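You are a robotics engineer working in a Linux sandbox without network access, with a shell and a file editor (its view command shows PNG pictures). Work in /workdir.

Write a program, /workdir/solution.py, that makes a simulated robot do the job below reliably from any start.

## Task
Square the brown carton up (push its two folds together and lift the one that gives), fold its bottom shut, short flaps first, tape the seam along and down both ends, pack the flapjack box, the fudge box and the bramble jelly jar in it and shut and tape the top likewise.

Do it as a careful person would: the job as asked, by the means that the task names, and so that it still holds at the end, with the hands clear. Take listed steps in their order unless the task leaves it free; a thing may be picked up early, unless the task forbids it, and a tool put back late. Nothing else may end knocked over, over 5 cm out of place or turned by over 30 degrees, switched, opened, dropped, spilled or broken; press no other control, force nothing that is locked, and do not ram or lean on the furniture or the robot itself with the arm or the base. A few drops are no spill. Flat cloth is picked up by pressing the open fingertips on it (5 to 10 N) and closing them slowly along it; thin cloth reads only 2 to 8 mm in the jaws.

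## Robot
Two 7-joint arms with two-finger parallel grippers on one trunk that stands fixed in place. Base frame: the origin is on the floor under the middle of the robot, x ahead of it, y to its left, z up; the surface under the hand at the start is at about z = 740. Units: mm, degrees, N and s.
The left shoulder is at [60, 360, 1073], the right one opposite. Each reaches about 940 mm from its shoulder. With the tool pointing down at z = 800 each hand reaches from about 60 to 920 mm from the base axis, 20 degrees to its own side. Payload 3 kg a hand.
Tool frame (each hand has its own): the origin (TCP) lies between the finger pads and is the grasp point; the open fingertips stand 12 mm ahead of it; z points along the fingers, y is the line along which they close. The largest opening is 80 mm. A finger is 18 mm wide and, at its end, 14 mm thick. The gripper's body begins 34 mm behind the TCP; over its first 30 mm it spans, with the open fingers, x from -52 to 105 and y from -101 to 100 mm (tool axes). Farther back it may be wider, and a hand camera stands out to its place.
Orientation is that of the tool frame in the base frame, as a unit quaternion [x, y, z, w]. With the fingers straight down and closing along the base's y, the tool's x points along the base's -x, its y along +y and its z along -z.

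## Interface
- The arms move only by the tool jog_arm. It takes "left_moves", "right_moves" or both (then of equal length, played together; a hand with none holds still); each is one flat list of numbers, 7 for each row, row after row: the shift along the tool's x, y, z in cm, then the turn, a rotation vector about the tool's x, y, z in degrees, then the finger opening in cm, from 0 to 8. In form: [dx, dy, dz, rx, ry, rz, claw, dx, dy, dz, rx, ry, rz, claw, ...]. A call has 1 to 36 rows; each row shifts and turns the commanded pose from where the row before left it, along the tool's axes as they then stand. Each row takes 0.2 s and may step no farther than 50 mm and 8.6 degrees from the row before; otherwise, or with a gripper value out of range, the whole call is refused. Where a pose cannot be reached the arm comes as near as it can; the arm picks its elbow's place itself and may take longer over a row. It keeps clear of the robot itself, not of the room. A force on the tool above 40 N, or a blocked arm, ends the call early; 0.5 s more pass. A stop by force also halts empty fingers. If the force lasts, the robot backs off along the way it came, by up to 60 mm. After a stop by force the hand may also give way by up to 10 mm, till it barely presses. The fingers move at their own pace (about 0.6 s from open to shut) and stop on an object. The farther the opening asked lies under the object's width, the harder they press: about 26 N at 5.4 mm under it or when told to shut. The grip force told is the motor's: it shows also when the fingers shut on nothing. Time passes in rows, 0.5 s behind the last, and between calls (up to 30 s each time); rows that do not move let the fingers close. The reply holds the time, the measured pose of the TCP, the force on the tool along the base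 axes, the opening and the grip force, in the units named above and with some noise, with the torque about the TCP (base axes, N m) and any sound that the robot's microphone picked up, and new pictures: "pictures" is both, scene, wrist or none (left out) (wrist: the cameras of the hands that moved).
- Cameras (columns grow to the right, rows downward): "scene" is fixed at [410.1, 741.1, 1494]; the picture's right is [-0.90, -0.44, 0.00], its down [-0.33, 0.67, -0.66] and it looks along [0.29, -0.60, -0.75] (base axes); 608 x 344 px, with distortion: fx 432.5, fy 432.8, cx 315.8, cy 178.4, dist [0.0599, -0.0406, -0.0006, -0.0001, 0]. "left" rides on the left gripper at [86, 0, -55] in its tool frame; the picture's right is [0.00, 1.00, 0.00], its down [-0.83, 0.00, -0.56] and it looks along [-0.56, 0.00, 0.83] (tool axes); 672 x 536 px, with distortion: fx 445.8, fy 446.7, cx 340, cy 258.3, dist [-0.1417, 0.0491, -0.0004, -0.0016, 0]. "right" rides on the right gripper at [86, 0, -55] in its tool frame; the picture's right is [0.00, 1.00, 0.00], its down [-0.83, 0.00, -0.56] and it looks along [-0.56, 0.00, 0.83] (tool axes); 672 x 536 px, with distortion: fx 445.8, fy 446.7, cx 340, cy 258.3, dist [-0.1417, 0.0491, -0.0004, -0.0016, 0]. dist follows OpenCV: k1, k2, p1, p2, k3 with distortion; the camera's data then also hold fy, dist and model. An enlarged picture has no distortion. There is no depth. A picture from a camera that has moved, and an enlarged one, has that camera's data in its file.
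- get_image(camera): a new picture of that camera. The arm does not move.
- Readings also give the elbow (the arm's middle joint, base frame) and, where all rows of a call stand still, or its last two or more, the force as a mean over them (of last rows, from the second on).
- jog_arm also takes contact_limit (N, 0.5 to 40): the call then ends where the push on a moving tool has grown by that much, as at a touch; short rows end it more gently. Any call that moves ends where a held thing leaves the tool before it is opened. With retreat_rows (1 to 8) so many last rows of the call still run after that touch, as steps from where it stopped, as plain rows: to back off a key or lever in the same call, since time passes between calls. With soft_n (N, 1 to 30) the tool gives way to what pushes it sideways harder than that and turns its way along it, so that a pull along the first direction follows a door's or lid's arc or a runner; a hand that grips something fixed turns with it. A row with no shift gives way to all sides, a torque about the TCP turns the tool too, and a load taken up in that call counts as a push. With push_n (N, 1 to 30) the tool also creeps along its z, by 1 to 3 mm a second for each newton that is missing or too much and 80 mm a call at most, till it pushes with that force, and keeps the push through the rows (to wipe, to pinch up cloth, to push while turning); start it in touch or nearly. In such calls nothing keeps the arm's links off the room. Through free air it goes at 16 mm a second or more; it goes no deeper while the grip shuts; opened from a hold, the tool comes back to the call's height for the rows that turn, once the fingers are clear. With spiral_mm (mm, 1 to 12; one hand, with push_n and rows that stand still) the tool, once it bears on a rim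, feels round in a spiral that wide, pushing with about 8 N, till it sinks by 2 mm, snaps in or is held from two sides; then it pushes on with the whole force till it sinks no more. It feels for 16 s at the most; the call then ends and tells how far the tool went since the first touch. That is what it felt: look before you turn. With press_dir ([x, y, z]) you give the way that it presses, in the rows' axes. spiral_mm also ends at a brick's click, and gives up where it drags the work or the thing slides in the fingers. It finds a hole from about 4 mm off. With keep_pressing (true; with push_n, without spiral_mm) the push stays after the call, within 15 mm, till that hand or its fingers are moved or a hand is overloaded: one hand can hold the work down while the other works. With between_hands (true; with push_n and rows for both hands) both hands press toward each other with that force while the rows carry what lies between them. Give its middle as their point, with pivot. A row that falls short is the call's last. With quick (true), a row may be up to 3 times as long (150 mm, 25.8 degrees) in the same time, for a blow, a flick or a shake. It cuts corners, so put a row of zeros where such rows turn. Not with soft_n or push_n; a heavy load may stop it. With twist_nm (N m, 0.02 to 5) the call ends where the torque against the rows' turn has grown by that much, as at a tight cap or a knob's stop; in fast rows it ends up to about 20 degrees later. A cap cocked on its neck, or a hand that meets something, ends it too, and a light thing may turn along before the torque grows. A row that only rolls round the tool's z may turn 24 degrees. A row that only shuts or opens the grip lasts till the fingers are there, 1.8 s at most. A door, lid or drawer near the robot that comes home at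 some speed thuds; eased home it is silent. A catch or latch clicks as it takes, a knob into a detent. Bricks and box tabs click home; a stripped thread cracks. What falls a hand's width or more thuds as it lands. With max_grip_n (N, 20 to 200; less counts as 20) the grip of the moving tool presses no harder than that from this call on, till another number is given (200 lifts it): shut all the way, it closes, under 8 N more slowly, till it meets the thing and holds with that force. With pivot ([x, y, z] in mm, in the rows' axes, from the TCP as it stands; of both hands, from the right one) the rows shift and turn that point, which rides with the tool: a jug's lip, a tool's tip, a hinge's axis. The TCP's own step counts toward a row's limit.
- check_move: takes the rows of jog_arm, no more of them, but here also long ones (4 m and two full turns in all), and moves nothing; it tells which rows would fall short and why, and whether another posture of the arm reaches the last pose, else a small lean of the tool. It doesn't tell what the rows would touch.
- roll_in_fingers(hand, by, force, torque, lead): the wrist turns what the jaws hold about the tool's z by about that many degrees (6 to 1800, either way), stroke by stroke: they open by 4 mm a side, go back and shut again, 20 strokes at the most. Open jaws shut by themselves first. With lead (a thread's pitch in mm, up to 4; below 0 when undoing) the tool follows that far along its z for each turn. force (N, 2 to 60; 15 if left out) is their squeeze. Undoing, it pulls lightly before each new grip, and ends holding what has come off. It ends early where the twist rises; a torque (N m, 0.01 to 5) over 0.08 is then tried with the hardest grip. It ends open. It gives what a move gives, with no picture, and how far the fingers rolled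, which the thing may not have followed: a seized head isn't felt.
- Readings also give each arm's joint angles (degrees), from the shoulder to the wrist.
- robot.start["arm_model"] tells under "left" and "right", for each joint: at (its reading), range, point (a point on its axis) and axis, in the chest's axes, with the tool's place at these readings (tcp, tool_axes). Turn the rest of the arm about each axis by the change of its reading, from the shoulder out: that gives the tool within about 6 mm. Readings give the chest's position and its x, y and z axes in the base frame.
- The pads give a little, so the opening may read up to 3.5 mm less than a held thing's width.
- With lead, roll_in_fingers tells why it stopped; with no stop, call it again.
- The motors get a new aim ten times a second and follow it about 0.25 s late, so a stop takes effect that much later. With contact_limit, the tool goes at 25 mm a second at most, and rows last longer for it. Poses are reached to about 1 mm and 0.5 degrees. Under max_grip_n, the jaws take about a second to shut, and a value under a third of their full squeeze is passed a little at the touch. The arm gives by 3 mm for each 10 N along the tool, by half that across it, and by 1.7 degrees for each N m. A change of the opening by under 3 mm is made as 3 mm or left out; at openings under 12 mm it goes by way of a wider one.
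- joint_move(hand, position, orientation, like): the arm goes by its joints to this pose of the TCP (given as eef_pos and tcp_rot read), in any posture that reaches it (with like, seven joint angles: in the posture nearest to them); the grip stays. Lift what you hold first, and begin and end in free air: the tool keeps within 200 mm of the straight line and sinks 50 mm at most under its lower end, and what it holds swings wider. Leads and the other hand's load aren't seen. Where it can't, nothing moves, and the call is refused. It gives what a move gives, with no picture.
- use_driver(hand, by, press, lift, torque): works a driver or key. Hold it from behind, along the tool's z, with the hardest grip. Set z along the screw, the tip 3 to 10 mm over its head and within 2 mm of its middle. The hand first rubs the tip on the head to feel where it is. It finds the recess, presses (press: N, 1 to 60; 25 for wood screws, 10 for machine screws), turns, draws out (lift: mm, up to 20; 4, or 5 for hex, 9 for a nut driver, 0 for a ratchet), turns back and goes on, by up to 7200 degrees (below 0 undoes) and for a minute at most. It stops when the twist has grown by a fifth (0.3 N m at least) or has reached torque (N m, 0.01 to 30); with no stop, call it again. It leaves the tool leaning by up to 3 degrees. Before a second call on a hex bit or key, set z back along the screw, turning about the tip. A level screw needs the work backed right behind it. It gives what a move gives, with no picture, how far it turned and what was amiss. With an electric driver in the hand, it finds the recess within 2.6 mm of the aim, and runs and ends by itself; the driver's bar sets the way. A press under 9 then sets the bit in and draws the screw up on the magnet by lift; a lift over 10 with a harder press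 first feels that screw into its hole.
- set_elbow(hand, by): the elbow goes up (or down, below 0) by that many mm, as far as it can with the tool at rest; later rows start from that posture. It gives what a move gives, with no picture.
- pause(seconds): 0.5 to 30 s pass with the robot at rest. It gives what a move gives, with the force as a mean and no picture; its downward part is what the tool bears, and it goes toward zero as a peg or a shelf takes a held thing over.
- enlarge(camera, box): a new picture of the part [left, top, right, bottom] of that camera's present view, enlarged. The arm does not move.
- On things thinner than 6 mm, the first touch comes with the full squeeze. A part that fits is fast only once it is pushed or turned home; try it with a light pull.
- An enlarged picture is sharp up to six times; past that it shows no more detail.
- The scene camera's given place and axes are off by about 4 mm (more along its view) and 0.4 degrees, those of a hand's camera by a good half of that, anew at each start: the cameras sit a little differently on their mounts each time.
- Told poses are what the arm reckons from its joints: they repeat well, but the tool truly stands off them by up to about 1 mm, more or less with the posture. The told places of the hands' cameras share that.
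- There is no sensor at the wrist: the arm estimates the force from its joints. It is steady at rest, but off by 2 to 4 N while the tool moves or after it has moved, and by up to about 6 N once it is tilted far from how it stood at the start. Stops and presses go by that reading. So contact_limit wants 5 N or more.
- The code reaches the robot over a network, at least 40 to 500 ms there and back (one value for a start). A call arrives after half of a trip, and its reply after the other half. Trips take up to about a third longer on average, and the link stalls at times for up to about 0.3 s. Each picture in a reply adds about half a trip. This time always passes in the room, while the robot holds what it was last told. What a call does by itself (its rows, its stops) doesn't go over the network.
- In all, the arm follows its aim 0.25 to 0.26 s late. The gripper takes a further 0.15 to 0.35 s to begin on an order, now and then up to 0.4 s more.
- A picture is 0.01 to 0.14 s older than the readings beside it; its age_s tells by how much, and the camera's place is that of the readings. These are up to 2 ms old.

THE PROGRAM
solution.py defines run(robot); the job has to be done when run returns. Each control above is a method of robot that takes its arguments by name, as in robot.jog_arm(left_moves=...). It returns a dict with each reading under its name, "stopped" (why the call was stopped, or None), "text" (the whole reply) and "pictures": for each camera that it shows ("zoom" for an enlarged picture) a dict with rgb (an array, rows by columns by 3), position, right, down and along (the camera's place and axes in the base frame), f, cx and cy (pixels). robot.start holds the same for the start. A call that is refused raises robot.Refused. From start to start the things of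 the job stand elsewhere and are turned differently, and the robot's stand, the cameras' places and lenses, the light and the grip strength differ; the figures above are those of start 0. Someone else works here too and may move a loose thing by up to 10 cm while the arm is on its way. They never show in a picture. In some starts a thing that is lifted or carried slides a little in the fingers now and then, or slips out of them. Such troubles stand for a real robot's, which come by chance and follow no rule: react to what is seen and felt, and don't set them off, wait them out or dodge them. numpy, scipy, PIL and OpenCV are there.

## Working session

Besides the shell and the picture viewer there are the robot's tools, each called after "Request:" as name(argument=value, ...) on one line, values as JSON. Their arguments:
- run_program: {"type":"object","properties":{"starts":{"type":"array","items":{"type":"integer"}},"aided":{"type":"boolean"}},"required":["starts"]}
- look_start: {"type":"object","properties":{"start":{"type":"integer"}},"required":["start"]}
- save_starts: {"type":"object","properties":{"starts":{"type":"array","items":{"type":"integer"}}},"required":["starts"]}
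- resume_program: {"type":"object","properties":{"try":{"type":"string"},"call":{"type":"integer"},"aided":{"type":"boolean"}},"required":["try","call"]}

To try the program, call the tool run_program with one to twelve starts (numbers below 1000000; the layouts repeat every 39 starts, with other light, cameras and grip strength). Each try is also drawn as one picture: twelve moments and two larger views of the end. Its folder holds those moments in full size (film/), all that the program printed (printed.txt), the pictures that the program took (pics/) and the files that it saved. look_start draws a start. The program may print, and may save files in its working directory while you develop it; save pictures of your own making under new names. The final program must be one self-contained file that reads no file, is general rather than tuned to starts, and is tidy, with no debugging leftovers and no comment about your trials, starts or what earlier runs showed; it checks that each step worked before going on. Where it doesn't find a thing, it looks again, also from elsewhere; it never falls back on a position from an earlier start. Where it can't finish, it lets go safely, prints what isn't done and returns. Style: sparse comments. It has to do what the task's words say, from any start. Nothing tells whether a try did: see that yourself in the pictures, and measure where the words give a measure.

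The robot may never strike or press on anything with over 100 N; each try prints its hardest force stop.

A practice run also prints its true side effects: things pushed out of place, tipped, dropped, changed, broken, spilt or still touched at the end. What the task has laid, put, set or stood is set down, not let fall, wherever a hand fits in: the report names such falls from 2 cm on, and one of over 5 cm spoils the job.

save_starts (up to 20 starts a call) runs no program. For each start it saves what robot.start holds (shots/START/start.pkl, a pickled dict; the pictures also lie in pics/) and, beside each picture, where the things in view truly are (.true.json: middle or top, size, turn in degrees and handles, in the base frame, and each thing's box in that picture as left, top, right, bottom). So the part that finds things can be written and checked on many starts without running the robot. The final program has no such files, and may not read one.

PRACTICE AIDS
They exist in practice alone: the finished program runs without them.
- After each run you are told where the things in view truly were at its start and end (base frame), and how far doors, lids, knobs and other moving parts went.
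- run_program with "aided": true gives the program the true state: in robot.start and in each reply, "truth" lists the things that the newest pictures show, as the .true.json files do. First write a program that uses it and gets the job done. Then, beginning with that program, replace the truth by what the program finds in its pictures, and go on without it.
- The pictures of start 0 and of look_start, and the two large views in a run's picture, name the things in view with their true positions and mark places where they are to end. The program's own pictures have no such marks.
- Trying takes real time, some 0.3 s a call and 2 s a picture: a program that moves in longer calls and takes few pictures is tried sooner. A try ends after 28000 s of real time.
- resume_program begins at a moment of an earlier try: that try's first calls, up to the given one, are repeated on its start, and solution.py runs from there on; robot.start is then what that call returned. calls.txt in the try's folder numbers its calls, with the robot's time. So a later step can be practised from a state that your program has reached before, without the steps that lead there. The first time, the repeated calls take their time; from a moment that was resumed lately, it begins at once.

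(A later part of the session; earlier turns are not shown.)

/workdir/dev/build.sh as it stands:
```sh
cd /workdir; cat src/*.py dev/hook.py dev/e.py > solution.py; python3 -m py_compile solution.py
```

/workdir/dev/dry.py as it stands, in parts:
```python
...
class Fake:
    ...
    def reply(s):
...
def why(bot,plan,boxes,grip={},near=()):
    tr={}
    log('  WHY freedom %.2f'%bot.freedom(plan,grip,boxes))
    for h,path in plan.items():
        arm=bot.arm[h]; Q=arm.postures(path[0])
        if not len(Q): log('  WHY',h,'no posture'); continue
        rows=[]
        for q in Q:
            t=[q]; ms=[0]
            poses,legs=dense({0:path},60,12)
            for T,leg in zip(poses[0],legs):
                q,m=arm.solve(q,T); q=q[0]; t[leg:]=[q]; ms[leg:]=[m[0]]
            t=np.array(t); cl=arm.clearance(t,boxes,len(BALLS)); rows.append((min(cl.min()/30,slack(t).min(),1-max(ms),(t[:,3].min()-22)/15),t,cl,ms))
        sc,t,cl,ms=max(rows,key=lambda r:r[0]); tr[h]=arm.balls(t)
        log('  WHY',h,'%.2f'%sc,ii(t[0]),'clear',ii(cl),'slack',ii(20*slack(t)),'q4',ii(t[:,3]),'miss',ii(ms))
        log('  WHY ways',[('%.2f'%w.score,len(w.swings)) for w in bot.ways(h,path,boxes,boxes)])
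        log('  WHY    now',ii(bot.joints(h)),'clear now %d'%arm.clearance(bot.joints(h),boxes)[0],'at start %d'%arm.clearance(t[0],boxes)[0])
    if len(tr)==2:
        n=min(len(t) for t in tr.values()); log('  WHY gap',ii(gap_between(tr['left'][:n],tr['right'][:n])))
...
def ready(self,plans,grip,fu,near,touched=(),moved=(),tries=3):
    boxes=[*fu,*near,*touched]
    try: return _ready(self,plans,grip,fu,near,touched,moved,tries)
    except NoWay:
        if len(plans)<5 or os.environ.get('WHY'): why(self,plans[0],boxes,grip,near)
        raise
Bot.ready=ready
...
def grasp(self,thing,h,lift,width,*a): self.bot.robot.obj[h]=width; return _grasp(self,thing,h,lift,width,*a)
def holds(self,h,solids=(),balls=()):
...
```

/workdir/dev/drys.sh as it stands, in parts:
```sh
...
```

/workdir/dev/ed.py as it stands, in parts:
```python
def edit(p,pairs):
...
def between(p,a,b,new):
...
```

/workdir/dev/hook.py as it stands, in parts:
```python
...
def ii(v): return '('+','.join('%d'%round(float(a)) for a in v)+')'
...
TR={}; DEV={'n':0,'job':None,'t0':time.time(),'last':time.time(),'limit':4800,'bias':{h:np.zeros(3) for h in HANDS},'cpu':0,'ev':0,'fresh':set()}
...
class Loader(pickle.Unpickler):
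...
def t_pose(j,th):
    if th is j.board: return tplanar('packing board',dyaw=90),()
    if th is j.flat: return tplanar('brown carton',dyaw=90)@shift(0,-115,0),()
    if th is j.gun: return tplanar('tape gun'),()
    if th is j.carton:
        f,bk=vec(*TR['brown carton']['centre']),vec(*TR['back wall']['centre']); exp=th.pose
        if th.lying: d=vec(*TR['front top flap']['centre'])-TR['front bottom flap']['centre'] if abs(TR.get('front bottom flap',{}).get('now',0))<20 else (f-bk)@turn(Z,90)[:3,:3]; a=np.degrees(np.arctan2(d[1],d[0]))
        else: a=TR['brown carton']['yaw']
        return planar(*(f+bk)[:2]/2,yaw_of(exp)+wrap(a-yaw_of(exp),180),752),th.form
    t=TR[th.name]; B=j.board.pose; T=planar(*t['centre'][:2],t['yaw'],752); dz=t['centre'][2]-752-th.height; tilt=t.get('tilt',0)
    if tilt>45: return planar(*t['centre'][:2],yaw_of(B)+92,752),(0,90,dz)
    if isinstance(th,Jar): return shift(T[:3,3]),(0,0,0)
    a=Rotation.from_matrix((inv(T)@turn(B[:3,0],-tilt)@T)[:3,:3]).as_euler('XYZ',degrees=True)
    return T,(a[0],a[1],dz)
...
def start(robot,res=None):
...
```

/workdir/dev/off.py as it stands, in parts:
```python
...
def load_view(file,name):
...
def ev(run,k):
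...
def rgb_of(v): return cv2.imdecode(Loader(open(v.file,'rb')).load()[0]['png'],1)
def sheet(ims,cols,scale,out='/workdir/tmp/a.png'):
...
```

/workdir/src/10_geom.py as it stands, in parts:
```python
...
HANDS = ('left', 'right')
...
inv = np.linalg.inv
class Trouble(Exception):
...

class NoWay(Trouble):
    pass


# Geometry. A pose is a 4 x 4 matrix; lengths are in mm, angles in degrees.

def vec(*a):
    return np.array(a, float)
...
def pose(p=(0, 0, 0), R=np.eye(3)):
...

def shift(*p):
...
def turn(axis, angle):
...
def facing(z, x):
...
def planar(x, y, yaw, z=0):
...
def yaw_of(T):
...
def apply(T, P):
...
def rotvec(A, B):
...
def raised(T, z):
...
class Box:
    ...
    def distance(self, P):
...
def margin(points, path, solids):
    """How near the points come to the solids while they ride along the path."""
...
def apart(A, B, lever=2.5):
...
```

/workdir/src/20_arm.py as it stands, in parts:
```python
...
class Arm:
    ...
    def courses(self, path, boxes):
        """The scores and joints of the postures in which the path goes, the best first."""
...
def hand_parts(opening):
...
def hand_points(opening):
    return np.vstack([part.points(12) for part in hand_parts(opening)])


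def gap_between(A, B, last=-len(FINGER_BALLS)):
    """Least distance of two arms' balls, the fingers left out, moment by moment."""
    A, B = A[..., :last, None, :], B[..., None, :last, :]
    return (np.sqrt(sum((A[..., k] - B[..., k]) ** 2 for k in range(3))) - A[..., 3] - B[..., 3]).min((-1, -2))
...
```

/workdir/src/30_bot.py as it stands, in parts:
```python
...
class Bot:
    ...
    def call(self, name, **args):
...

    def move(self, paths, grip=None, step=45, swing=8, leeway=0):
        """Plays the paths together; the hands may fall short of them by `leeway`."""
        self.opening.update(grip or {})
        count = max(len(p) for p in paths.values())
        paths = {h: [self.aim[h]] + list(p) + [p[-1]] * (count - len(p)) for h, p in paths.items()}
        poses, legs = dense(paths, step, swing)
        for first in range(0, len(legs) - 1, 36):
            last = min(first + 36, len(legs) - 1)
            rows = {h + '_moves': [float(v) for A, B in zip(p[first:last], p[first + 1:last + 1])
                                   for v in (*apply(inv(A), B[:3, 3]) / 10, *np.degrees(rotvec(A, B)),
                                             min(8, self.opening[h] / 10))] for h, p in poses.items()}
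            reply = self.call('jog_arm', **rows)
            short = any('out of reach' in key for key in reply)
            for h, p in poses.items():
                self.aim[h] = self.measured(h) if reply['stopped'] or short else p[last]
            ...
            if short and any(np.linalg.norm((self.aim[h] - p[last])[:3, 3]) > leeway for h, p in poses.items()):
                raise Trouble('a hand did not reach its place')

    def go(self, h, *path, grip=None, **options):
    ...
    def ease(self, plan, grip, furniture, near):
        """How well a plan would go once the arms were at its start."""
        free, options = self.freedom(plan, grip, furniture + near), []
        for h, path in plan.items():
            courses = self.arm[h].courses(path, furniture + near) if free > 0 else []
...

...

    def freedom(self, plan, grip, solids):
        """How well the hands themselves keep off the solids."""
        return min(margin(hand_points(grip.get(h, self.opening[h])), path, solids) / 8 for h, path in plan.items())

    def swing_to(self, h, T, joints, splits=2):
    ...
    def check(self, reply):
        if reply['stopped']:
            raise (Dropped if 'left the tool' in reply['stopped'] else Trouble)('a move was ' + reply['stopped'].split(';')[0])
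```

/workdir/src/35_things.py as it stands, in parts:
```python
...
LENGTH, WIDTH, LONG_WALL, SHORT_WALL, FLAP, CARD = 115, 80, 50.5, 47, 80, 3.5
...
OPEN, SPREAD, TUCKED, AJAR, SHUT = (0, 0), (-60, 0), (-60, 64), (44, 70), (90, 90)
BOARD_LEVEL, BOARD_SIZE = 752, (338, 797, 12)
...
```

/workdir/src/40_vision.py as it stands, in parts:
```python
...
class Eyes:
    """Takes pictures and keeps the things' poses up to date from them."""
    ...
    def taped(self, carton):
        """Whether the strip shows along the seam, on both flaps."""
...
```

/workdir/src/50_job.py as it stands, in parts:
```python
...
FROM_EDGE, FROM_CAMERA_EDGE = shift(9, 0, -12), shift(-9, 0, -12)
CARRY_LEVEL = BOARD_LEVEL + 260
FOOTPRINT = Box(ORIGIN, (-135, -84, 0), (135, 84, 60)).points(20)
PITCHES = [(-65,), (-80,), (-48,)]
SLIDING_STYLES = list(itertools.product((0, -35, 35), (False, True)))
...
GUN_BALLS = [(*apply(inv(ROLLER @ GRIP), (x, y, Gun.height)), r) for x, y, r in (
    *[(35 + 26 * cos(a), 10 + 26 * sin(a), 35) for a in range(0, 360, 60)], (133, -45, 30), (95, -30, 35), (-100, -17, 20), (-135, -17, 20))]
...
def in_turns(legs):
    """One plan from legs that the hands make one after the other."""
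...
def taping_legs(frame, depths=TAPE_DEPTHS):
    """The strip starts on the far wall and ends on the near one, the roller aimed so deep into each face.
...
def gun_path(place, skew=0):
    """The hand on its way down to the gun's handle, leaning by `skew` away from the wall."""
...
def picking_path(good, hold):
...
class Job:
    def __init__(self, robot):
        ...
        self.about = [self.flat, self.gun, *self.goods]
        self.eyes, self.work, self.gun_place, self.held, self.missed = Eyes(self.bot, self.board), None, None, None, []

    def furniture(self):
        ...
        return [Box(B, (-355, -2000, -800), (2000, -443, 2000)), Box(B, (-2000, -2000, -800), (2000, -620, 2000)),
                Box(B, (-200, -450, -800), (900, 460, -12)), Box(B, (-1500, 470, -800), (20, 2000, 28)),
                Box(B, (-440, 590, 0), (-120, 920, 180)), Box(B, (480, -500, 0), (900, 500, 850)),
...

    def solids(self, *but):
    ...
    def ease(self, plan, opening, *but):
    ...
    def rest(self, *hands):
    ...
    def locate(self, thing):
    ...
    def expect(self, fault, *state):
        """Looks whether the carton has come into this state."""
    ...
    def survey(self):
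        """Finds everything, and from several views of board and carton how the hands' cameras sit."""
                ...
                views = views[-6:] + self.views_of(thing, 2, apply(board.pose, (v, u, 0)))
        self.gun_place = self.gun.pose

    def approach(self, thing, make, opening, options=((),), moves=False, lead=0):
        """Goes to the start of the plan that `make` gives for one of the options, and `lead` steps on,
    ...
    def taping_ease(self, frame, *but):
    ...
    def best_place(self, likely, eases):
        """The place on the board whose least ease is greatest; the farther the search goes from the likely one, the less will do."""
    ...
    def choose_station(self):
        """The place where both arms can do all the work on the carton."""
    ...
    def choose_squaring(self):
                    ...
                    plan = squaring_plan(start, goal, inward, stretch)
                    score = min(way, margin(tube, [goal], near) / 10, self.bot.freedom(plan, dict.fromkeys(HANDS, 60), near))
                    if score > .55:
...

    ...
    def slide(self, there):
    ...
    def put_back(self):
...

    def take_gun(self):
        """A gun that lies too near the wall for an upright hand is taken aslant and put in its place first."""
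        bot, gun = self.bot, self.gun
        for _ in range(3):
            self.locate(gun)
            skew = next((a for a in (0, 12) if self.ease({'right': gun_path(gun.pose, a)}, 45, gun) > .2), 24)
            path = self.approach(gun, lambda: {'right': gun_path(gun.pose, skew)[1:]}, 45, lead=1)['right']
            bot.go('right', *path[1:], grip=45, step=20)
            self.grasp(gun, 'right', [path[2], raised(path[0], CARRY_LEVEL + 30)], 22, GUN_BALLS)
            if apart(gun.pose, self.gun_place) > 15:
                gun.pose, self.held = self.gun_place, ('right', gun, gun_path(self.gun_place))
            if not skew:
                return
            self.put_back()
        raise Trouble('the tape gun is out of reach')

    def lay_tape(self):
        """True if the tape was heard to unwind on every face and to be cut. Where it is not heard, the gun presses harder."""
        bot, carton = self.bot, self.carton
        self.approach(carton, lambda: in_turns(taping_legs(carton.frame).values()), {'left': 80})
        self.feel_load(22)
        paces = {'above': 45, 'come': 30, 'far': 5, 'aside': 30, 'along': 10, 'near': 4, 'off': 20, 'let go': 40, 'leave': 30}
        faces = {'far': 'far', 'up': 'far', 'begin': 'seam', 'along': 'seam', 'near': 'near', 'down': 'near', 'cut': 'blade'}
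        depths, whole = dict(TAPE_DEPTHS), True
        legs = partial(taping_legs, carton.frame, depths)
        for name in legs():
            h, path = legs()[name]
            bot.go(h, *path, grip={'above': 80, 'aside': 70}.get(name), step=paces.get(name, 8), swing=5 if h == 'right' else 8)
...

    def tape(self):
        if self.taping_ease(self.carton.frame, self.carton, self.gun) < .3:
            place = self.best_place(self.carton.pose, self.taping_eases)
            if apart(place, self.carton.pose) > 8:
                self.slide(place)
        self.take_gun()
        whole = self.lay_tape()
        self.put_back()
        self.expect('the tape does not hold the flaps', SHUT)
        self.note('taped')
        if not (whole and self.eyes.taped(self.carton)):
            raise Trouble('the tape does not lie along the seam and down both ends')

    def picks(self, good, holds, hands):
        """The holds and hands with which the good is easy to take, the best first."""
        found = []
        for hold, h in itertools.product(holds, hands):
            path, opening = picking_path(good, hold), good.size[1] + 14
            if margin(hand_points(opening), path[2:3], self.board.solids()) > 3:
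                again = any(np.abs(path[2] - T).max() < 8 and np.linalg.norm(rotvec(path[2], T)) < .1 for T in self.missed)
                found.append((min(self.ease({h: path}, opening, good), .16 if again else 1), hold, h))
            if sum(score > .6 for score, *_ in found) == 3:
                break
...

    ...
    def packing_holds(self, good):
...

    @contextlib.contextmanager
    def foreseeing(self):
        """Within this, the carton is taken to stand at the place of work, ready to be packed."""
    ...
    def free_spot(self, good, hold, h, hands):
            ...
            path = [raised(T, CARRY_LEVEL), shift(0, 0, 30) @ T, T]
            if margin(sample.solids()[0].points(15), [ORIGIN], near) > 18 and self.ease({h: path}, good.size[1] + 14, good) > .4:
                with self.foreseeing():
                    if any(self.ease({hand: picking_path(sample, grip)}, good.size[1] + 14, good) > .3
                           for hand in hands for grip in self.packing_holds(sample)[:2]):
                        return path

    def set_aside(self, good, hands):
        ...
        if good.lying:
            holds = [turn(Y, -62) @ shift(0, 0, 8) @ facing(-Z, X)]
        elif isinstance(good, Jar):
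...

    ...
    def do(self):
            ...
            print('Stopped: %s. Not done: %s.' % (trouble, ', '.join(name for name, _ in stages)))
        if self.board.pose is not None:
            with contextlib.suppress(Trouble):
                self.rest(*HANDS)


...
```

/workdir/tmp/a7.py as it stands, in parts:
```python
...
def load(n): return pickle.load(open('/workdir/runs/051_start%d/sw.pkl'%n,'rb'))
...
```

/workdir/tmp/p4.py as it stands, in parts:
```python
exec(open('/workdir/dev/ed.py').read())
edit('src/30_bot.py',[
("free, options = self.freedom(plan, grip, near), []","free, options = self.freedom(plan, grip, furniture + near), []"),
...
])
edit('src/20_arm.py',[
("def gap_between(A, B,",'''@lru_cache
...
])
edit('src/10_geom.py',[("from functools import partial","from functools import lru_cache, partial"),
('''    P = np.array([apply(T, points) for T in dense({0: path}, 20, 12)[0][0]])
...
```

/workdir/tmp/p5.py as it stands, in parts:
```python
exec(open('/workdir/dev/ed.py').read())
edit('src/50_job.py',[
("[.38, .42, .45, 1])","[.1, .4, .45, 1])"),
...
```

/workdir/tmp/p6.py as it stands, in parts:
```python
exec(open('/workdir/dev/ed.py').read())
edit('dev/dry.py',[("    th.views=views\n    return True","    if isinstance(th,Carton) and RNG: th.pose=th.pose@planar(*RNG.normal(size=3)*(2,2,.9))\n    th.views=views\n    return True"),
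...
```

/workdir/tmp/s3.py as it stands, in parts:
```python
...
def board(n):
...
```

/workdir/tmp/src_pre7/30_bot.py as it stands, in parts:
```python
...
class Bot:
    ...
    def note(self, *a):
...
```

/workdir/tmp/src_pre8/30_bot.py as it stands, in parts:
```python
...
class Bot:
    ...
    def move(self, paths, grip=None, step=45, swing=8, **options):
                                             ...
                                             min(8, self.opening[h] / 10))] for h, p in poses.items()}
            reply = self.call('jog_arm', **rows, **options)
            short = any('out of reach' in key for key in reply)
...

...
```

```bash
cd /workdir; for n in 42 46 57 73; do echo -n "$n: "; grep -B3 " hold l" runs/052_start$n/log.txt >/dev/null; awk '/ready/{r=$0} / hold l /{print r}' runs/052_start$n/log.txt | tr '\n' ' ' | cut -c1-260; echo; done; cat > tmp/b9.py <<'EOF'
import sys; N=int(sys.argv[1]); sys.argv=['x','b9'+sys.argv[1]]; __name__='lib'
exec(open('/workdir/dev/dry.py').read())
j=start(Fake(N)); j.survey(); B=j.board.pose
j.bot.holds('right',balls=GUN_BALLS)
yaws=range(-30,13,6); print(N,ii(B[:2,3]),'   ',' '.join('%3d'%y for y in yaws))
for v in (-82,-60,-35):
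  for u in (-20,10,40):
    row=[]
    for ZZ in (80,3.5):
      for yaw in yaws:
        P=in_turns(taping_legs(B@planar(v,u,yaw,LONG_WALL+ZZ)).values())
        e=j.ease({'right':P['right']},22,j.flat,j.gun,*j.goods)
        row.append('%3d'%min(99,100*e) if e>0 else '  .')
      row.append('|')
    print('%4d %4d    '%(v,u),' '.join(row),flush=True)
EOF
export OMP_NUM_THREADS=1; (timeout 500 python3 tmp/b9.py 25 > tmp/o1.txt 2>&1 & timeout 500 python3 tmp/b9.py 1 > tmp/o2.txt 2>&1; wait); cat tmp/o1.txt tmp/o2.txt
```

```text
42:     ready 0 [0.48] [('r', '(-140,-54,139,61,144,68,89)'), ('l', '(103,-20,-78,134,-43,31,36)')]     ready 0 [0.48] [('r', '(28,51,-19,67,134,66,75)'), ('l', '(97,12,-68,139,30,13,-17)')] 

46:     ready 0 [0.48] [('r', '(10,-37,49,144,60,77,22)', '(11,25,1,96,116,73,72)'), ('l',)]     ready 0 [0.48] [('l', '(-40,-28,90,144,37,19,8)'), ('r',)] 

57:     ready 0 [0.48] [('r', '(17,32,-7,85,121,68,74)'), ('l',)]     ready 0 [0.48] [('r', '(30,37,-24,91,132,78,70)'), ('l', '(121,18,-80,141,32,15,-5)')] 

73:     ready 0 [0.48] [('r', '(30,34,-22,85,128,72,77)'), ('l',)]     ready 0 [0.48] [('l',), ('r',)] 

25 (570,3)     -30 -24 -18 -12  -6   0   6  12
 -82  -20       .   .  45  34   0   .   .   2 |   .   .  42  52  29  23  34  61 |
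 -82   10       .   .  30  81  52  26  18  30 |   .   .  29  85  74  61  65  74 |
 -82   40       .   .  17  69  98  72  61  66 |   .   .  24  73  99  99  99  76 |
 -60  -20       .  12  64  60  30  14  18  48 |   .   9  62  79  60   3   .   . |
 -60   10       .   .  48  86  75  57  53  67 |   .   .  48  99  67   3   .   . |
 -60   40       .   .  35  87  99  94  87  83 |   .   .  39  89  67   3   .   . |
 -35  -20       .  30  74  73  64  55  61  56 |   .  29  81  97   .   .   .   . |
 -35   10       .  15  66  88  83  79  75  62 |   .  19  67   .   .   .   .   . |
 -35   40       .   1  52  99  99  94  88   . |   .  13  37   .   .   .   .   . |
1 (621,8)     -30 -24 -18 -12  -6   0   6  12
 -82  -20       .  35  90  99  83  68  79  73 |   .  28  80  99  99  99  99   . |
 -82   10       .  18  72  99  99  99  99   . |   .  18  67  99  99  99  99   . |
 -82   40       .   1  55  99  99  99  95   . |   .   8  57  99  99  99  45   . |
 -60  -20       .  49  99  99  99  99  77   . |   .  42  94  99  67   3   .   . |
 -60   10       .  30  85  99  99  99  35   . |   .  32  82  99  67   3   .   . |
 -60   40       .  17  67  99  99  99   .   . |   .  26  70  99  67   3   .   . |
 -35  -20       9  63  99  99  99  80   .   . |  11  58  99  99   .   .   .   . |
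 -35   10       .  44  98  99  99  34   .   . |   4  47  96   .   .   .   .   . |
 -35   40       .  34  81  99  99   .   .   . |   .  39  37   .   .   .   .   . |
```

```bash
cd /workdir; cat > tmp/p7.py <<'EOF'
exec(open('/workdir/dev/ed.py').read())
edit('src/10_geom.py',[("class NoWay(Trouble):\n    pass\n","class NoWay(Trouble):\n    pass\n\n\nclass Stopped(Trouble):\n    pass\n")])
edit('src/30_bot.py',[
("raise Trouble('a hand did not reach its place')","raise Stopped('a hand did not reach its place')"),
("in reply['stopped'] else Trouble)(","in reply['stopped'] else Stopped)("),
("def move(self, paths, grip=None, step=45, swing=8, leeway=0):","def move(self, paths, grip=None, step=45, swing=8, leeway=0, **options):"),
("reply = self.call('jog_arm', **rows)","reply = self.call('jog_arm', **rows, **options)"),
])
edit('src/50_job.py',[
("        self.gun_place = self.gun.pose\n",""),
("        except NoWay:\n            return []\n","        except (NoWay, Stopped):\n            return []\n"),
("self.eyes, self.work, self.gun_place, self.held, self.missed = Eyes(self.bot, self.board), None, None, None, []",
 "self.eyes, self.missed, self.laid = Eyes(self.bot, self.board), [], False\n        self.work = self.gun_place = self.held = None"),
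("""        if self.board.pose is not None:
            with contextlib.suppress(Trouble):
                self.rest(*HANDS)
""","""        with contextlib.suppress(Trouble, self.bot.robot.Refused):
            if self.held:
                self.let_go()
            if self.board.pose is not None:
                self.rest(*HANDS)
"""),
("""    @contextlib.contextmanager
    def trying(self):""",'''    def let_go(self):
        """Lowers what is held till it touches, and leaves it there."""
        bot, h = self.bot, self.held[0]
        with contextlib.suppress(Stopped):
            bot.go(h, raised(bot.aim[h], BOARD_LEVEL), step=12, contact_limit=8)
        bot.go(h, bot.aim[h], shift(0, 0, 150) @ bot.aim[h], grip=80, step=10)
        bot.holds(h)

    @contextlib.contextmanager
    def trying(self):'''),
])
between('src/50_job.py',"    def take_gun(self):","    def lay_tape(self):",'''    def take_gun(self):
        """A gun that lies too near the wall for an upright hand is taken aslant and laid a little farther off first."""
        bot, gun = self.bot, self.gun
        for _ in range(3):
            self.locate(gun)
            skew = next((a for a in (0, 12) if self.ease({'right': gun_path(gun.pose, a)}, 45, gun) > .2), 24)
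            path = self.approach(gun, lambda: {'right': gun_path(gun.pose, skew)[1:]}, 45, lead=1)['right']
            if self.gun_place is None:
                self.gun_place = gun.pose @ shift(0, 1.3 * skew, 0)
            bot.go('right', *path[1:], grip=45, step=20)
            self.grasp(gun, 'right', [path[2], shift(0, 0, 60) @ path[0]], 22, GUN_BALLS)
            gun.pose, self.held = self.gun_place, ('right', gun, gun_path(self.gun_place))
            if not skew:
                return
            self.put_back()
        raise Trouble('the tape gun is out of reach')

    def return_gun(self):
        if not self.held:
            self.locate(self.gun)
            if apart(self.gun.pose, self.gun_place, 1.5) > 30:
                self.take_gun()
        if self.held:
            self.put_back()
        self.gun_place = None

''')
between('src/50_job.py',"    def tape(self):","    def picks(self",'''    def tape(self):
        carton = self.carton
        if not self.laid:
            if self.taping_ease(carton.frame, carton, self.gun) < .3:
                place = self.best_place(carton.pose, self.taping_eases)
                if apart(place, carton.pose) > 8:
                    self.slide(place)
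            self.take_gun()
            self.laid = self.lay_tape()
        self.return_gun()
        whole, self.laid = self.laid, False
        self.expect('the tape does not hold the flaps', SHUT)
        self.note('taped')
        if not (whole and self.eyes.taped(carton)):
            raise Trouble('the tape does not lie along the seam and down both ends')

''')
EOF
python3 tmp/p7.py; sh dev/build.sh; W=300 bash dev/drys.sh 12 1 5 18
cat > tmp/b10.py <<'EOF'
import sys; N=int(sys.argv[1]); sys.argv=['x','b10'+sys.argv[1]]; __name__='lib'
exec(open('/workdir/dev/dry.py').read())
j=start(Fake(N)); j.survey(); B=j.board.pose; g0=j.gun.pose
for du,dv,yaw in ((-20,0,0),(-33,30,12),(-40,0,0),(-50,-40,-20),(-65,0,10),(40,50,30),(0,0,60),(0,0,-50)):
    T=B@shift(dv,du,0)@inv(B)@g0@turn(Z,yaw); print(N,du,dv,yaw,[ '%.2f'%j.ease({'right':gun_path(T,a)},45,j.gun,j.flat) for a in (0,12,24)])
EOF
python3 tmp/b10.py 12; python3 tmp/b10.py 14
```

```text
1: (282,16s) | station (-60,10,0) -18 0 0.66 squaring -1 -15 (-60,10,0) () 0 1.00 1.00
12: pressed squeezed[ 0.07 ] (296,32s) | station (-60,10,0) -12 14 0.42 squaring 24 -18 (-60,10,0) () 0 1.00 1.00
18: Stopped: the bramble jelly jar is out of reach. Not done: pack the bramble jelly jar, fold the top shut, tape the top. lift[ 0.26 ] short[ 0.28 ] 196 353s TROUBLE the bramble jelly jar is out of reach 200 358s TROUBLE the bramble jelly jar is out of reach 204 362s TROUBLE the bramble jelly jar i
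5: short[ 0.22 ] (283,33s) | station (-35,10,0) -18 1 0.50 squaring 0 -18 (-35,10,0) ('left',) 0 0.83 0.83
12 -20 0 0 ['0.00', '1.00', '1.00']
12 -33 30 12 ['0.00', '0.00', '0.55']
12 -40 0 0 ['0.00', '0.00', '0.19']
12 -50 -40 -20 ['0.00', '0.00', '0.00']
12 -65 0 10 ['0.00', '0.00', '0.00']
12 40 50 30 ['1.00', '1.00', '1.00']
12 0 0 60 ['1.00', '1.00', '1.00']
12 0 0 -50 ['1.00', '1.00', '1.00']
14 -20 0 0 ['0.00', '0.95', '1.00']
14 -33 30 12 ['0.00', '0.00', '0.51']
14 -40 0 0 ['0.00', '0.00', '0.15']
14 -50 -40 -20 ['0.00', '0.00', '0.00']
14 -65 0 10 ['0.00', '0.00', '0.00']
14 40 50 30 ['1.00', '1.00', '1.00']
14 0 0 60 ['1.00', '1.00', '1.00']
14 0 0 -50 ['1.00', '1.00', '1.00']
```

```bash
cd /workdir; cat > tmp/b11.py <<'EOF'
import sys; N=int(sys.argv[1]); sys.argv=['x','b11'+sys.argv[1]]; __name__='lib'
exec(open('/workdir/dev/dry.py').read())
j=start(Fake(N)); j.survey(); j.choose_station(); B=j.board.pose; g=j.goods[2]
print(N,[(g.name[:3],ii([*apply(inv(B),g.pose[:3,3])[:2],yaw_of(inv(B)@g.pose)]),ii(g.form)) for g in j.goods],TR[g.name])
hold=turn(Y, -62) @ shift(0, 0, 8) @ facing(-Z, X)
for flip in (0,180):
  g.pose=g.pose@turn(Z,flip)
  path=picking_path(g,hold); P=hand_points(66)
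  print(ii(apply(inv(B),path[2][:3,3])),ii(100*(inv(B)@path[2])[:3,2]),'board %.0f'%margin(P,path[2:3],j.board.solids()),'furn',ii([margin(P,path,[f]) for f in j.furniture()]),'near',ii([margin(P,path,[f]) for f in j.solids(g)]),[j.ease({h:path},66,g) for h in HANDS])
EOF
python3 tmp/b11.py 18; python3 tmp/b11.py 7; grep -n "jar" runs/052_start57/log.txt | cut -c1-150 | head -20
```

```text
18 [('fla', '(-14,285,-62)', '(0,0,0)'), ('fud', '(-110,416,146)', '(10,7,-3)'), ('bra', '(24,459,92)', '(0,90,-18)')] {'name': 'bramble jelly jar', 'centre': [654.0, 473.0, 766.0], 'size': [52.0, 52.0, 63.0], 'yaw': 3.0, 'tilt': 91, 'foot_top_z': [735.0, 796.0], 'box': [353, 227, 429, 291]}
(24,463,21) (2,-47,-88) board 51 furn (880,1057,19,-10,50,355,341,770) near (106,233,676,750,776,100,41) [0, 0]
(24,455,21) (-2,47,-88) board 18 furn (744,921,18,2,139,352,343,720) near (94,111,548,622,649,18,9) [np.float64(0.2916566965285199), 0]
7 [('fla', '(-30,329,-89)', '(0,0,0)'), ('fud', '(-138,348,152)', '(0,0,0)'), ('bra', '(83,461,92)', '(0,90,-18)')] {'name': 'bramble jelly jar', 'centre': [653.0, 454.0, 765.0], 'size': [52.0, 52.0, 63.0], 'yaw': 2.0, 'tilt': 91, 'foot_top_z': [730.0, 801.0], 'box': [428, 338, 502, 392]}
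(83,465,20) (2,-47,-88) board 53 furn (882,1059,18,3,93,296,339,759) near (59,253,678,757,772,75,133) [np.float64(0.4170659306939086), 0]
(83,457,20) (-2,47,-88) board 17 furn (746,923,17,13,160,293,342,710) near (45,126,550,629,644,30,98) [np.float64(1.0), 0]
13:    12 e5 find bramble jelly jar [None, '0.9 0.44 50'] err(-0.4,-0.9,5.9)  (0,90,-18)
172:    209 e45 find bramble jelly jar [None, '1.0 0.59 41'] err(-4.1,-2.7,10.0) moved 8 (0,90,-18)
174:    212 e46 confirm bramble jelly jar 1.5 2.5 0.51 36 11.6 37 err(-4.3,-2.6,11.0)  
175:216 499s bramble jelly jar 50.4 33.2 l e(-1,-1,0) F(-1,1,-3) r e(0,0,0) F(0,-1,1) | br(-38,87,52) ba(-87,-69,52) -19.0 90 bbf=90 btf=-60 fbf=90 ft
181:    225 e48 find bramble jelly jar ['0.7 0.94 45', '1.1 0.39 27'] err(0.4,-0.3,0.0) moved 12 (0,0,0)
183:    NO 228 e49 confirm bramble jelly jar 0.0 3.0 0.00 0 106.1 25 err(70.4,49.7,0.0)  
185:    231 e50 find bramble jelly jar ['0.8 0.88 42', '0.9 0.46 32'] err(0.6,-0.8,0.0) moved 94 (0,0,0)
187:    234 e51 confirm bramble jelly jar 1.5 1.0 0.81 39 31.8 38 err(0.3,-0.5,0.0)  
188:238 544s bramble jelly jar 49.9 34.1 l e(-1,1,0) F(-1,0,-4) r e(0,0,0) F(1,-3,1) | br(-39,87,52) ba(-87,-70,52) -19.0 90 bbf=90 btf=-60 fbf=90 ftf
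```

```bash
cd /workdir; cat > tmp/c6.py <<'EOF'
exec(open('/workdir/dev/off.py').read())
e=ev('052_start57',46); g=e['after']; B=e['board'].pose
j=Job.__new__(Job); j.board=e['board']
print(ii([*apply(inv(B),g.pose[:3,3])[:2],yaw_of(inv(B)@g.pose)]),g.form)
hold=turn(Y, -62) @ shift(0, 0, 8) @ facing(-Z, X); path=picking_path(g,hold); P=hand_points(66)
print(ii(apply(inv(B),path[2][:3,3])),ii(100*(inv(B)@path[2])[:3,2]),'furn',ii([margin(P,path,[f]) for f in j.furniture()]))
Q=apply(inv(B)@path[2],P); f=j.furniture()[3]; k=f.distance(apply(B,Q)).argmin(); print(ii(Q[k]))
ims=[]
for v in ev('052_start57',45)['args'][0][:1]+e['args'][0]:
    im=rgb_of(v).copy()
    p,_=Loader(open(v.file,'rb')).load(); K=np.array([[p['f'],0,p['cx']],[0,p['fy'],p['cy']],[0,0,1]])
    for pts,col in (([(v_,470,28) for v_ in range(-300,21,10)]+[(20,u,28) for u in range(470,800,10)],(255,0,0)),([(v_,460,-12) for v_ in range(-200,300,10)],(0,0,255))):
        C=apply(inv(v.pose),apply(B,pts)); C=C[C[:,2]>30]
        for q in cv2.projectPoints(C,np.zeros(3),np.zeros(3),K,np.array(p['dist']))[0][:,0]:
            if np.abs(q).max()<2000: cv2.circle(im,np.int32(q),2,col,-1)
    ims.append(im)
sheet(ims,2,1)
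EOF
python3 tmp/c6.py
```

```text
(28,454,103) [  0.   90.  -17.5]
(27,458,21) (11,-46,-88) furn (873,1050,18,-10,64,355,338,761)
(7,564,18)
```

View /workdir/tmp/a.png

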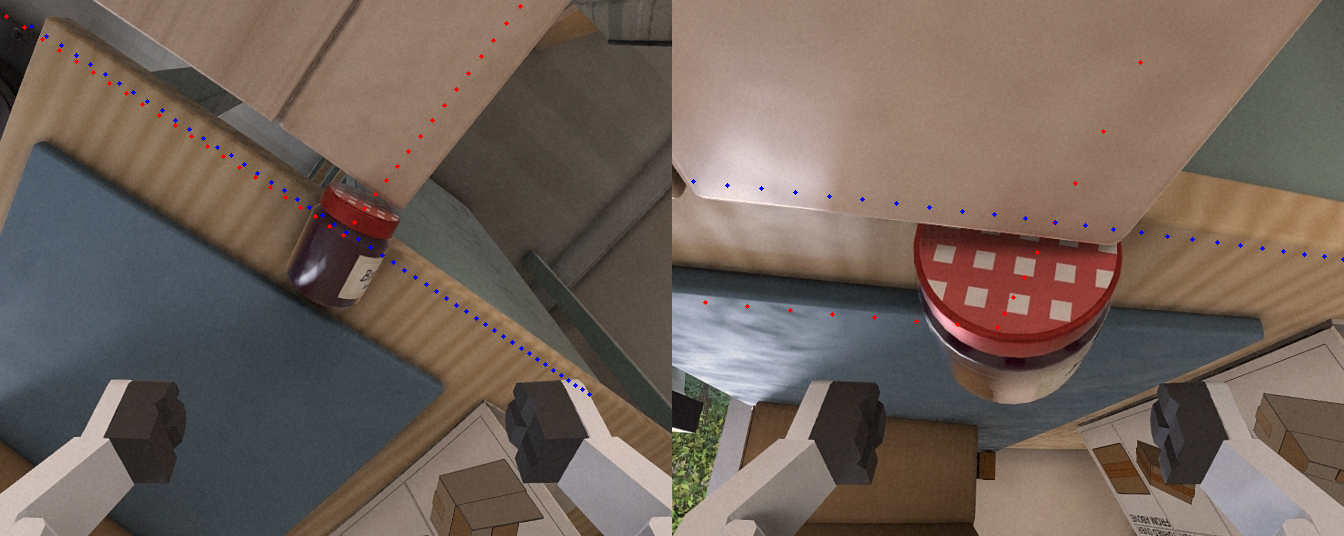

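```bash
cd /workdir; cat > tmp/c7.py <<'EOF'
exec(open('/workdir/dev/off.py').read())
e=ev('052_start57',46); B=e['board'].pose; v2=e['args'][0][0]; v1=ev('052_start57',45)['args'][0][0]
def ray(v,px):
    p,_=Loader(open(v.file,'rb')).load(); K=np.array([[p['f'],0,p['cx']],[0,p['fy'],p['cy']],[0,0,1]])
    n=cv2.undistortPoints(np.float64([[px]]),K,np.array(p['dist']))[0,0]; T=inv(B)@v.pose; return T[:3,3],T[:3,:3]@[*n,1]
for z in (-12,0,10,20,28):
    f=lambda v,px:(lambda o,d:ii((o+d*(z-o[2])/d[2])[:2]))(*ray(v,px))
    print(z,'near edge',f(v1,(100,2)),f(v1,(282,122)),f(v1,(330,160)),'|',f(v2,(20,198)),f(v2,(446,244)),' far edge',f(v1,(402,203)),f(v1,(562,2)),'|',f(v2,(645,2)))
e=ev('052_start60',7); B=e['board'].pose; v2=e['args'][0][0]
v1=load_view('/workdir/runs/052_start60/ev/v026_right.pkl','right') if os.path.exists('/workdir/runs/052_start60/ev/v026_right.pkl') else load_view('/workdir/runs/052_start60/ev/v026_left.pkl','left')
for z in (-12,0,10,20,28):
    f=lambda v,px:(lambda o,d:ii((o+d*(z-o[2])/d[2])[:2]))(*ray(v,px))
    print(z,'near edge',f(v1,((1248-1008)/.75,2)),f(v1,((1352-1008)/.75,236/.75)),'|',f(v2,((632-504)/.75,2)),f(v2,((618-504)/.75,180/.75)))
EOF
python3 tmp/c7.py | sed "s/'//g"
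```

```text
-12 near edge (-170,495) (-45,496) (-7,494) | (-74,451) (65,451)  far edge (48,498) (48,649) | (66,544)
0 near edge (-164,497) (-44,498) (-9,496) | (-62,470) (55,471)  far edge (44,500) (44,645) | (56,549)
10 near edge (-159,499) (-44,500) (-10,498) | (-52,487) (47,487)  far edge (41,502) (41,641) | (47,553)
20 near edge (-155,501) (-44,502) (-11,500) | (-42,503) (39,503)  far edge (38,504) (38,638) | (39,557)
28 near edge (-151,503) (-44,504) (-12,502) | (-34,516) (32,516)  far edge (35,505) (36,635) | (33,560)
-12 near edge (-175,453) (73,474) | (42,476) (-51,475)
0 near edge (-177,455) (56,474) | (33,475) (-53,474)
10 near edge (-179,456) (43,474) | (25,474) (-55,473)
20 near edge (-182,457) (29,475) | (17,473) (-57,472)
28 near edge (-183,458) (18,475) | (11,472) (-59,472)
```

```bash
cd /workdir; cat > tmp/p8.py <<'EOF'
exec(open('/workdir/dev/ed.py').read())
edit('src/50_job.py',[
("""            path, opening = picking_path(good, hold), good.size[1] + 14
            if margin(hand_points(opening), path[2:3], self.board.solids()) > 3:
                again = any(np.abs(path[2] - T).max() < 8 and np.linalg.norm(rotvec(path[2], T)) < .1 for T in self.missed)
                found.append((min(self.ease({h: path}, opening, good), .16 if again else 1), hold, h))
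""","""            path = picking_path(good, hold)
            again = any(np.abs(path[2] - T).max() < 8 and np.linalg.norm(rotvec(path[2], T)) < .1 for T in self.missed)
            found.append((min(self.handling_ease(good, h, path), .16 if again else 1), hold, h))
"""),
("""    def picks(self, good, holds, hands):""","""    def handling_ease(self, good, h, path):
        opening = good.size[1] + 14
        return margin(hand_points(opening), path, self.board.solids()) > 3 and self.ease({h: path}, opening, good)

    def picks(self, good, holds, hands):"""),
("and self.ease({h: path}, good.size[1] + 14, good) > .4:","and self.handling_ease(good, h, path) > .4:"),
("""                    if any(self.ease({hand: picking_path(sample, grip)}, good.size[1] + 14, good) > .3
                           for hand in hands for grip in self.packing_holds(sample)[:2]):""",
"""                    if any(self.handling_ease(good, hand, picking_path(sample, grip)) > .3
                           for hand in hands for grip in self.packing_holds(sample)[:2]):"""),
("holds = [turn(Y, -62) @ shift(0, 0, 8) @ facing(-Z, X)]","holds = [shift(0, 0, z) @ turn(Y, -tilt) @ shift(0, 0, 8) @ facing(-Z, X) for tilt, z in ((62, 0), (68, 5), (73, 9), (77, 12))]"),
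])
edit('dev/hook.py',[("yaw_of(B)+92,752),(0,90,dz)","yaw_of(B)+100,752),(0,90,dz)")])
EOF
python3 tmp/p8.py; sh dev/build.sh;  W=300 bash dev/drys.sh 18 7; for n in 18 7; do awk '/^== 15 /{f=1} /^== 16/{f=0} f' tmp/dry_start$n/log.txt | cut -c1-100 | grep -v "WHY" | head -14; done; python3 tmp/b8.py 21 | sed "s/'//g" | cut -c1-220
```

```text
18: Stopped: the bramble jelly jar is out of reach. Not done: pack the bramble jelly jar, fold the top shut, tape the top. lift[ 0.26 ] short[ 0.28 ] 196 353s TROUBLE the bramble jelly jar is out of reach 200 358s TROUBLE the bramble jelly jar is out of reach 204 362s TROUBLE the bramble jelly jar i
7: hold[ 0.2 ] (302,20s) | station (-35,10,0) -18 0 0.65 squaring -32 -42 (-35,10,0) () 0 0.67 0.67
== 15 pack call 194 real 16 cpu 15
    ready 0 [1.0] [('l',)]
196 353s TROUBLE the bramble jelly jar is out of reach l e(0,0,0) F(0,0,0) r e(0,0,0) F(0,0,0) | br(
    ready 0 [1.0] [('l',)]
200 358s TROUBLE the bramble jelly jar is out of reach l e(0,0,0) F(0,0,0) r e(0,0,0) F(0,0,0) | br(
    ready 0 [1.0] [('l',)]
204 362s TROUBLE the bramble jelly jar is out of reach l e(0,0,0) F(0,0,0) r e(0,0,0) F(0,0,0) | br(
    ready 0 [1.0] [('l',)]
    ready 4 [-14.41, -12.78, -1.27, -1.36, 1.0] [('r',)]
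end call 208 real 17 s cpu 15
== 15 pack call 196 real 15 cpu 14
    ready 0 [1.0] [('l',)]
    ready 0 [0.5] [('l',)]
205 370s bramble jelly jar 52.0 0.0 l e(0,0,0) F(0,0,0) r e(0,0,0) F(0,0,0) | br(-42,73,2) ba(-28,-8
    ready 0 [1.0] [('l',)]
209 376s down l e(0,0,0) F(0,0,0) r e(0,0,0) F(0,0,0) | br(-42,73,2) ba(-28,-86,11) -85.0 0 lw=2
212 380s placed l e(0,0,0) F(0,0,0) r e(0,0,0) F(0,0,0) | br(-42,73,2) ba(-28,-86,11) -85.0 0 lw=2
    ready 0 [1.0] [('l',)]
    ready 0 [0.8] [('l',)]
221 395s bramble jelly jar 52.0 0.0 l e(0,0,0) F(0,0,0) r e(0,0,0) F(0,0,0) | br(-42,73,2) ba(-28,-8
    ready 0 [1.0] [('l', '(-10,30,53,100,-27,64,34)')]
226 401s down l e(0,0,0) F(0,0,0) r e(0,0,0) F(0,0,0) | br(-42,73,2) ba(-28,-86,11) -85.0 0 lw=2
229 404s placed l e(0,0,0) F(0,0,0) r e(0,0,0) F(0,0,0) | br(-42,73,2) ba(-28,-86,11) -85.0 0 lw=2
21 [(fla, (-48,417,179), (19,0,-5)), (fud, (-120,294,-26), (0,0,0)), (bra, (86,247,45), (0,0,0))]
  picks flapjack box 6 [left, right] []
  picks flapjack box 90 (left, right) [(right, (0,0,10), (0,-34,-94)), (right, (0,0,10), (0,-34,-94)), (right, (29,0,10), (0,-34,-94)), (right, (29,0,10), (0,-34,-94))]
  spot (0,360,32)
  picks fudge box 6 [left, right] []
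  picks fudge box 90 (left, right) [(left, (0,0,8), (0,0,-100)), (right, (0,0,8), (0,0,-100)), (left, (0,0,8), (0,0,-100))]
  spot (-130,360,28)
  picks bramble jelly jar 6 [right] [(right, (0,0,26), (0,0,-100)), (right, (0,0,26), (0,0,-100)), (right, (0,0,26), (0,0,-100))]
```

```bash
cd /workdir; cat > tmp/b11.py <<'EOF'
import sys; N=int(sys.argv[1]); sys.argv=['x','b11'+sys.argv[1]]; __name__='lib'
exec(open('/workdir/dev/dry.py').read())
j=start(Fake(N)); j.survey(); j.choose_station(); B=j.board.pose; g=j.goods[2]
for tilt,z in ((62, 0), (68, 5), (73, 9), (77, 12),(82,14),(90,12)):
  hold=shift(0,0,z)@turn(Y, -tilt) @ shift(0, 0, 8) @ facing(-Z, X)
  path=picking_path(g,hold); P=hand_points(66); f=j.furniture()[3]
  Q=apply(path[2],P); k=f.distance(Q).argmin()
  T=B@shift(0,250,g.height+1.5)@hold
  print(tilt,ii(apply(inv(B),path[2][:3,3])),'side %.0f'%margin(P,path,[f]),ii(apply(inv(B),Q[k])),ii(P[k]),'near',ii([margin(P,path,[f]) for f in j.solids(g,j.flat)]),['%.2f'%j.ease({h:path},66,g,j.flat) for h in HANDS],'stand %.0f'%margin(P,[T],j.board.solids()),'%.2f'%j.ease({'left':[raised(T,CARRY_LEVEL),T]},66,*j.about))
EOF
python3 tmp/b11.py 18; python3 tmp/b11.py 7
```

```text
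62 (23,463,21) side -10 (-9,566,18) (96,-14,-48) near (111,674,748,777,94,34) ['0.00', '0.00'] stand 12 0.00
68 (23,467,21) side -2 (-12,472,23) (10,-33,-6) near (111,672,746,775,99,34) ['0.00', '0.00'] stand 10 0.00
73 (22,470,22) side -4 (-12,476,24) (10,-33,-6) near (111,670,744,773,98,33) ['0.00', '0.00'] stand 8 0.00
77 (22,473,22) side -6 (-12,475,17) (9,-33,3) near (110,668,743,771,96,33) ['0.00', '0.00'] stand 6 0.01
82 (21,474,22) side -7 (-13,477,18) (9,-33,3) near (109,665,739,768,92,31) ['0.00', '0.00'] stand 3 0.00
90 (22,471,22) side -4 (-12,474,19) (9,-33,3) near (105,655,729,758,82,26) ['0.00', '0.00'] stand -5 0.19
62 (82,465,20) side 1 (21,470,27) (11,-59,-14) near (66,676,755,771,62,123) ['0.18', '0.00'] stand 12 0.19
68 (82,469,20) side 2 (21,474,29) (11,-59,-14) near (66,674,753,769,62,123) ['0.19', '0.00'] stand 10 0.25
73 (81,472,21) side 3 (20,476,31) (11,-59,-14) near (65,672,751,767,62,123) ['0.36', '0.00'] stand 8 0.29
77 (81,475,21) side 4 (20,478,32) (11,-59,-14) near (65,671,749,765,61,122) ['0.50', '0.00'] stand 6 0.32
82 (80,476,21) side 5 (20,478,33) (11,-59,-14) near (63,667,746,762,59,121) ['0.66', '0.00'] stand 3 0.30
90 (81,473,21) side 7 (27,473,27) (10,-53,-6) near (58,657,736,752,51,115) ['0.87', '0.00'] stand -5 0.30
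```

```bash
cd /workdir; cat > tmp/p9.py <<'EOF'
exec(open('/workdir/dev/ed.py').read())
edit('src/30_bot.py',[
("self.freedom(plan, grip, furniture + near), []","self.freedom(plan, grip, furniture, near), []"),
("self.freedom(plan, grip, furniture + near)\n","self.freedom(plan, grip, furniture, near)\n"),
('''    def freedom(self, plan, grip, solids):
        """How well the hands themselves keep off the solids."""
        return min(margin(hand_points(grip.get(h, self.opening[h])), path, solids) / 8 for h, path in plan.items())
''','''    def freedom(self, plan, grip, furniture, near):
        """How well the hands keep off the near things, and their bodies off the furniture."""
        return min(min(margin(hand_points(grip.get(h, self.opening[h])), path, near), margin(hand_points(0), path, furniture)) / 8
                   for h, path in plan.items())
'''),
])
edit('src/50_job.py',[
("self.bot.freedom(plan, dict.fromkeys(HANDS, 60), near))","self.bot.freedom(plan, dict.fromkeys(HANDS, 60), [], near))"),
("""        return margin(hand_points(opening), path, self.board.solids()) > 3 and""","""        tops = [*self.board.solids(), Box(self.board.pose, TABLE_LOW, TABLE_HIGH)]
        return margin(hand_points(opening), path, tops) > 3 and"""),
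("Box(B, (-200, -450, -800), (900, 460, -12)), Box(B, (-1500","Box(B, TABLE_LOW, TABLE_HIGH), Box(B, (-1500"),
("CARRY_LEVEL = BOARD_LEVEL + 260\n","CARRY_LEVEL = BOARD_LEVEL + 260\nTABLE_LOW, TABLE_HIGH = (-200, -450, -800), (900, 460, -BOARD_SIZE[2])\n"),
("((62, 0), (68, 5), (73, 9), (77, 12))","((62, 0), (68, 2), (73, 4), (77, 8))"),
])
edit('dev/dry.py',[("bot.freedom(plan,grip,boxes)","bot.freedom(plan,grip,[],near)")])
EOF
python3 tmp/p9.py; sh dev/build.sh; python3 tmp/b11.py 18 | cut -d' ' -f1,9-;  W=300 bash dev/drys.sh 18 7
```

```text
62 ['0.00', '0.00'] stand 12 0.00
68 ['0.00', '0.00'] stand 10 0.00
73 ['0.00', '0.00'] stand 8 0.00
77 ['0.00', '0.00'] stand 6 0.01
82 ['0.00', '0.00'] stand 3 0.00
90 ['0.00', '0.00'] stand -5 0.19
18: Stopped: the bramble jelly jar is out of reach. Not done: pack the bramble jelly jar, fold the top shut, tape the top. lift[ 0.26 ] short[ 0.28 ] 196 353s TROUBLE the bramble jelly jar is out of reach 200 358s TROUBLE the bramble jelly jar is out of reach 204 362s TROUBLE the bramble jelly jar i
7: hold[ 0.2 ] (301,20s) | station (-35,10,0) -18 0 0.65 squaring -32 -42 (-35,10,0) () 0 0.67 0.67
```

```bash
cd /workdir; cat > tmp/b12.py <<'EOF'
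import sys; N=int(sys.argv[1]); sys.argv=['x','b11'+sys.argv[1]]; __name__='lib'
exec(open('/workdir/dev/dry.py').read())
j=start(Fake(N)); j.survey(); j.choose_station(); B=j.board.pose; g=j.goods[2]
for tilt,z in ((62, 0), (68, 2), (73, 4), (77, 8),(82,14)):
  hold=shift(0,0,z)@turn(Y, -tilt) @ shift(0, 0, 8) @ facing(-Z, X)
  path=picking_path(g,hold); P=hand_points(0); f=j.furniture()[3]
  Q=apply(path[2],P); k=f.distance(Q).argmin()
  print(tilt,'side %.0f'%margin(P,path,[f]),ii(apply(inv(B),Q[k])),ii(P[k]),'free %.2f'%j.bot.freedom({'left':path},{'left':66},j.furniture(),j.solids(g,j.flat)),[round(s,2) for s,_ in j.bot.arm['left'].courses(path,j.furniture()+j.solids(g,j.flat))][:3])
EOF
python3 tmp/b12.py 18
```

```text
62 side -10 (-9,566,18) (96,-14,-48) free -1.26 [np.float64(1.0), np.float64(1.0), np.float64(1.0)]
68 side -4 (11,474,23) (10,-10,-6) free -0.44 [np.float64(1.0), np.float64(1.0), np.float64(1.0)]
73 side -4 (11,475,24) (10,-10,-6) free -0.44 [np.float64(1.0), np.float64(1.0), np.float64(1.0)]
77 side -6 (14,475,17) (9,-7,3) free -0.77 [np.float64(1.0), np.float64(1.0), np.float64(1.0)]
82 side -10 (6,480,18) (9,-14,3) free -1.23 [np.float64(1.0), np.float64(1.0), np.float64(1.0)]
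```

```bash
cd /workdir; cat > tmp/p10.py <<'EOF'
exec(open('/workdir/dev/ed.py').read())
edit('src/30_bot.py',[("margin(hand_points(0), path, furniture)","margin(HAND_BODY, path, furniture)")])
edit('src/20_arm.py',[("""for part in hand_parts(opening)])

""","""for part in hand_parts(opening)])


HAND_BODY = hand_points(0)[hand_points(0)[:, 2] < -33]

""")])
EOF
python3 tmp/p10.py; sh dev/build.sh; python3 tmp/b11.py 18 | cut -d' ' -f1,9-;  W=300 bash dev/drys.sh 18 7 9 29 33 34
```

```text
62 ['0.00', '0.00'] stand 12 0.00
68 ['0.19', '0.00'] stand 10 0.00
73 ['1.00', '0.00'] stand 8 0.00
77 ['1.00', '0.00'] stand 6 0.01
82 ['1.00', '0.00'] stand 3 0.00
90 ['1.00', '0.00'] stand -5 0.19
7: hold[ 0.2 ] (301,21s) | station (-35,10,0) -18 0 0.65 squaring -32 -42 (-35,10,0) () 0 0.67 0.67
18: lift[ 0.26 ] short[ 0.28 ] (298,26s) | station (-60,10,0) -18 0 0.66 squaring 0 -18 (-60,10,0) ('left',) 0 0.59 0.59
29: pressed pinned[ 0.21 ] File "<string>", line 1699, in put_in File "<string>", line 1699, in <genexpr> File "<string>", line 1665, in set_aside File "<string>", line 1594, in picks File "<string>", line 1594, in <lambda> TypeError: The numpy boolean negative, the `-` operator, is not supported, u
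9: spread[ gap200/1 ] (283,44s) | station (-104,10,0) -12 22 0.66 squaring 0 -15 (-104,10,0) ('left',) 0 1.00 1.00
34: (282,19s) | station (-60,10,0) -18 1 0.66 squaring 6 -38 (-60,10,0) ('right',) 0 1.00 1.00
33: pressed spread[ gap125/1 ] (292,40s) | station (-60,40,0) -12 18 0.45 squaring -1 -33 (-60,40,0) ('left',) 0 1.00 1.00
```

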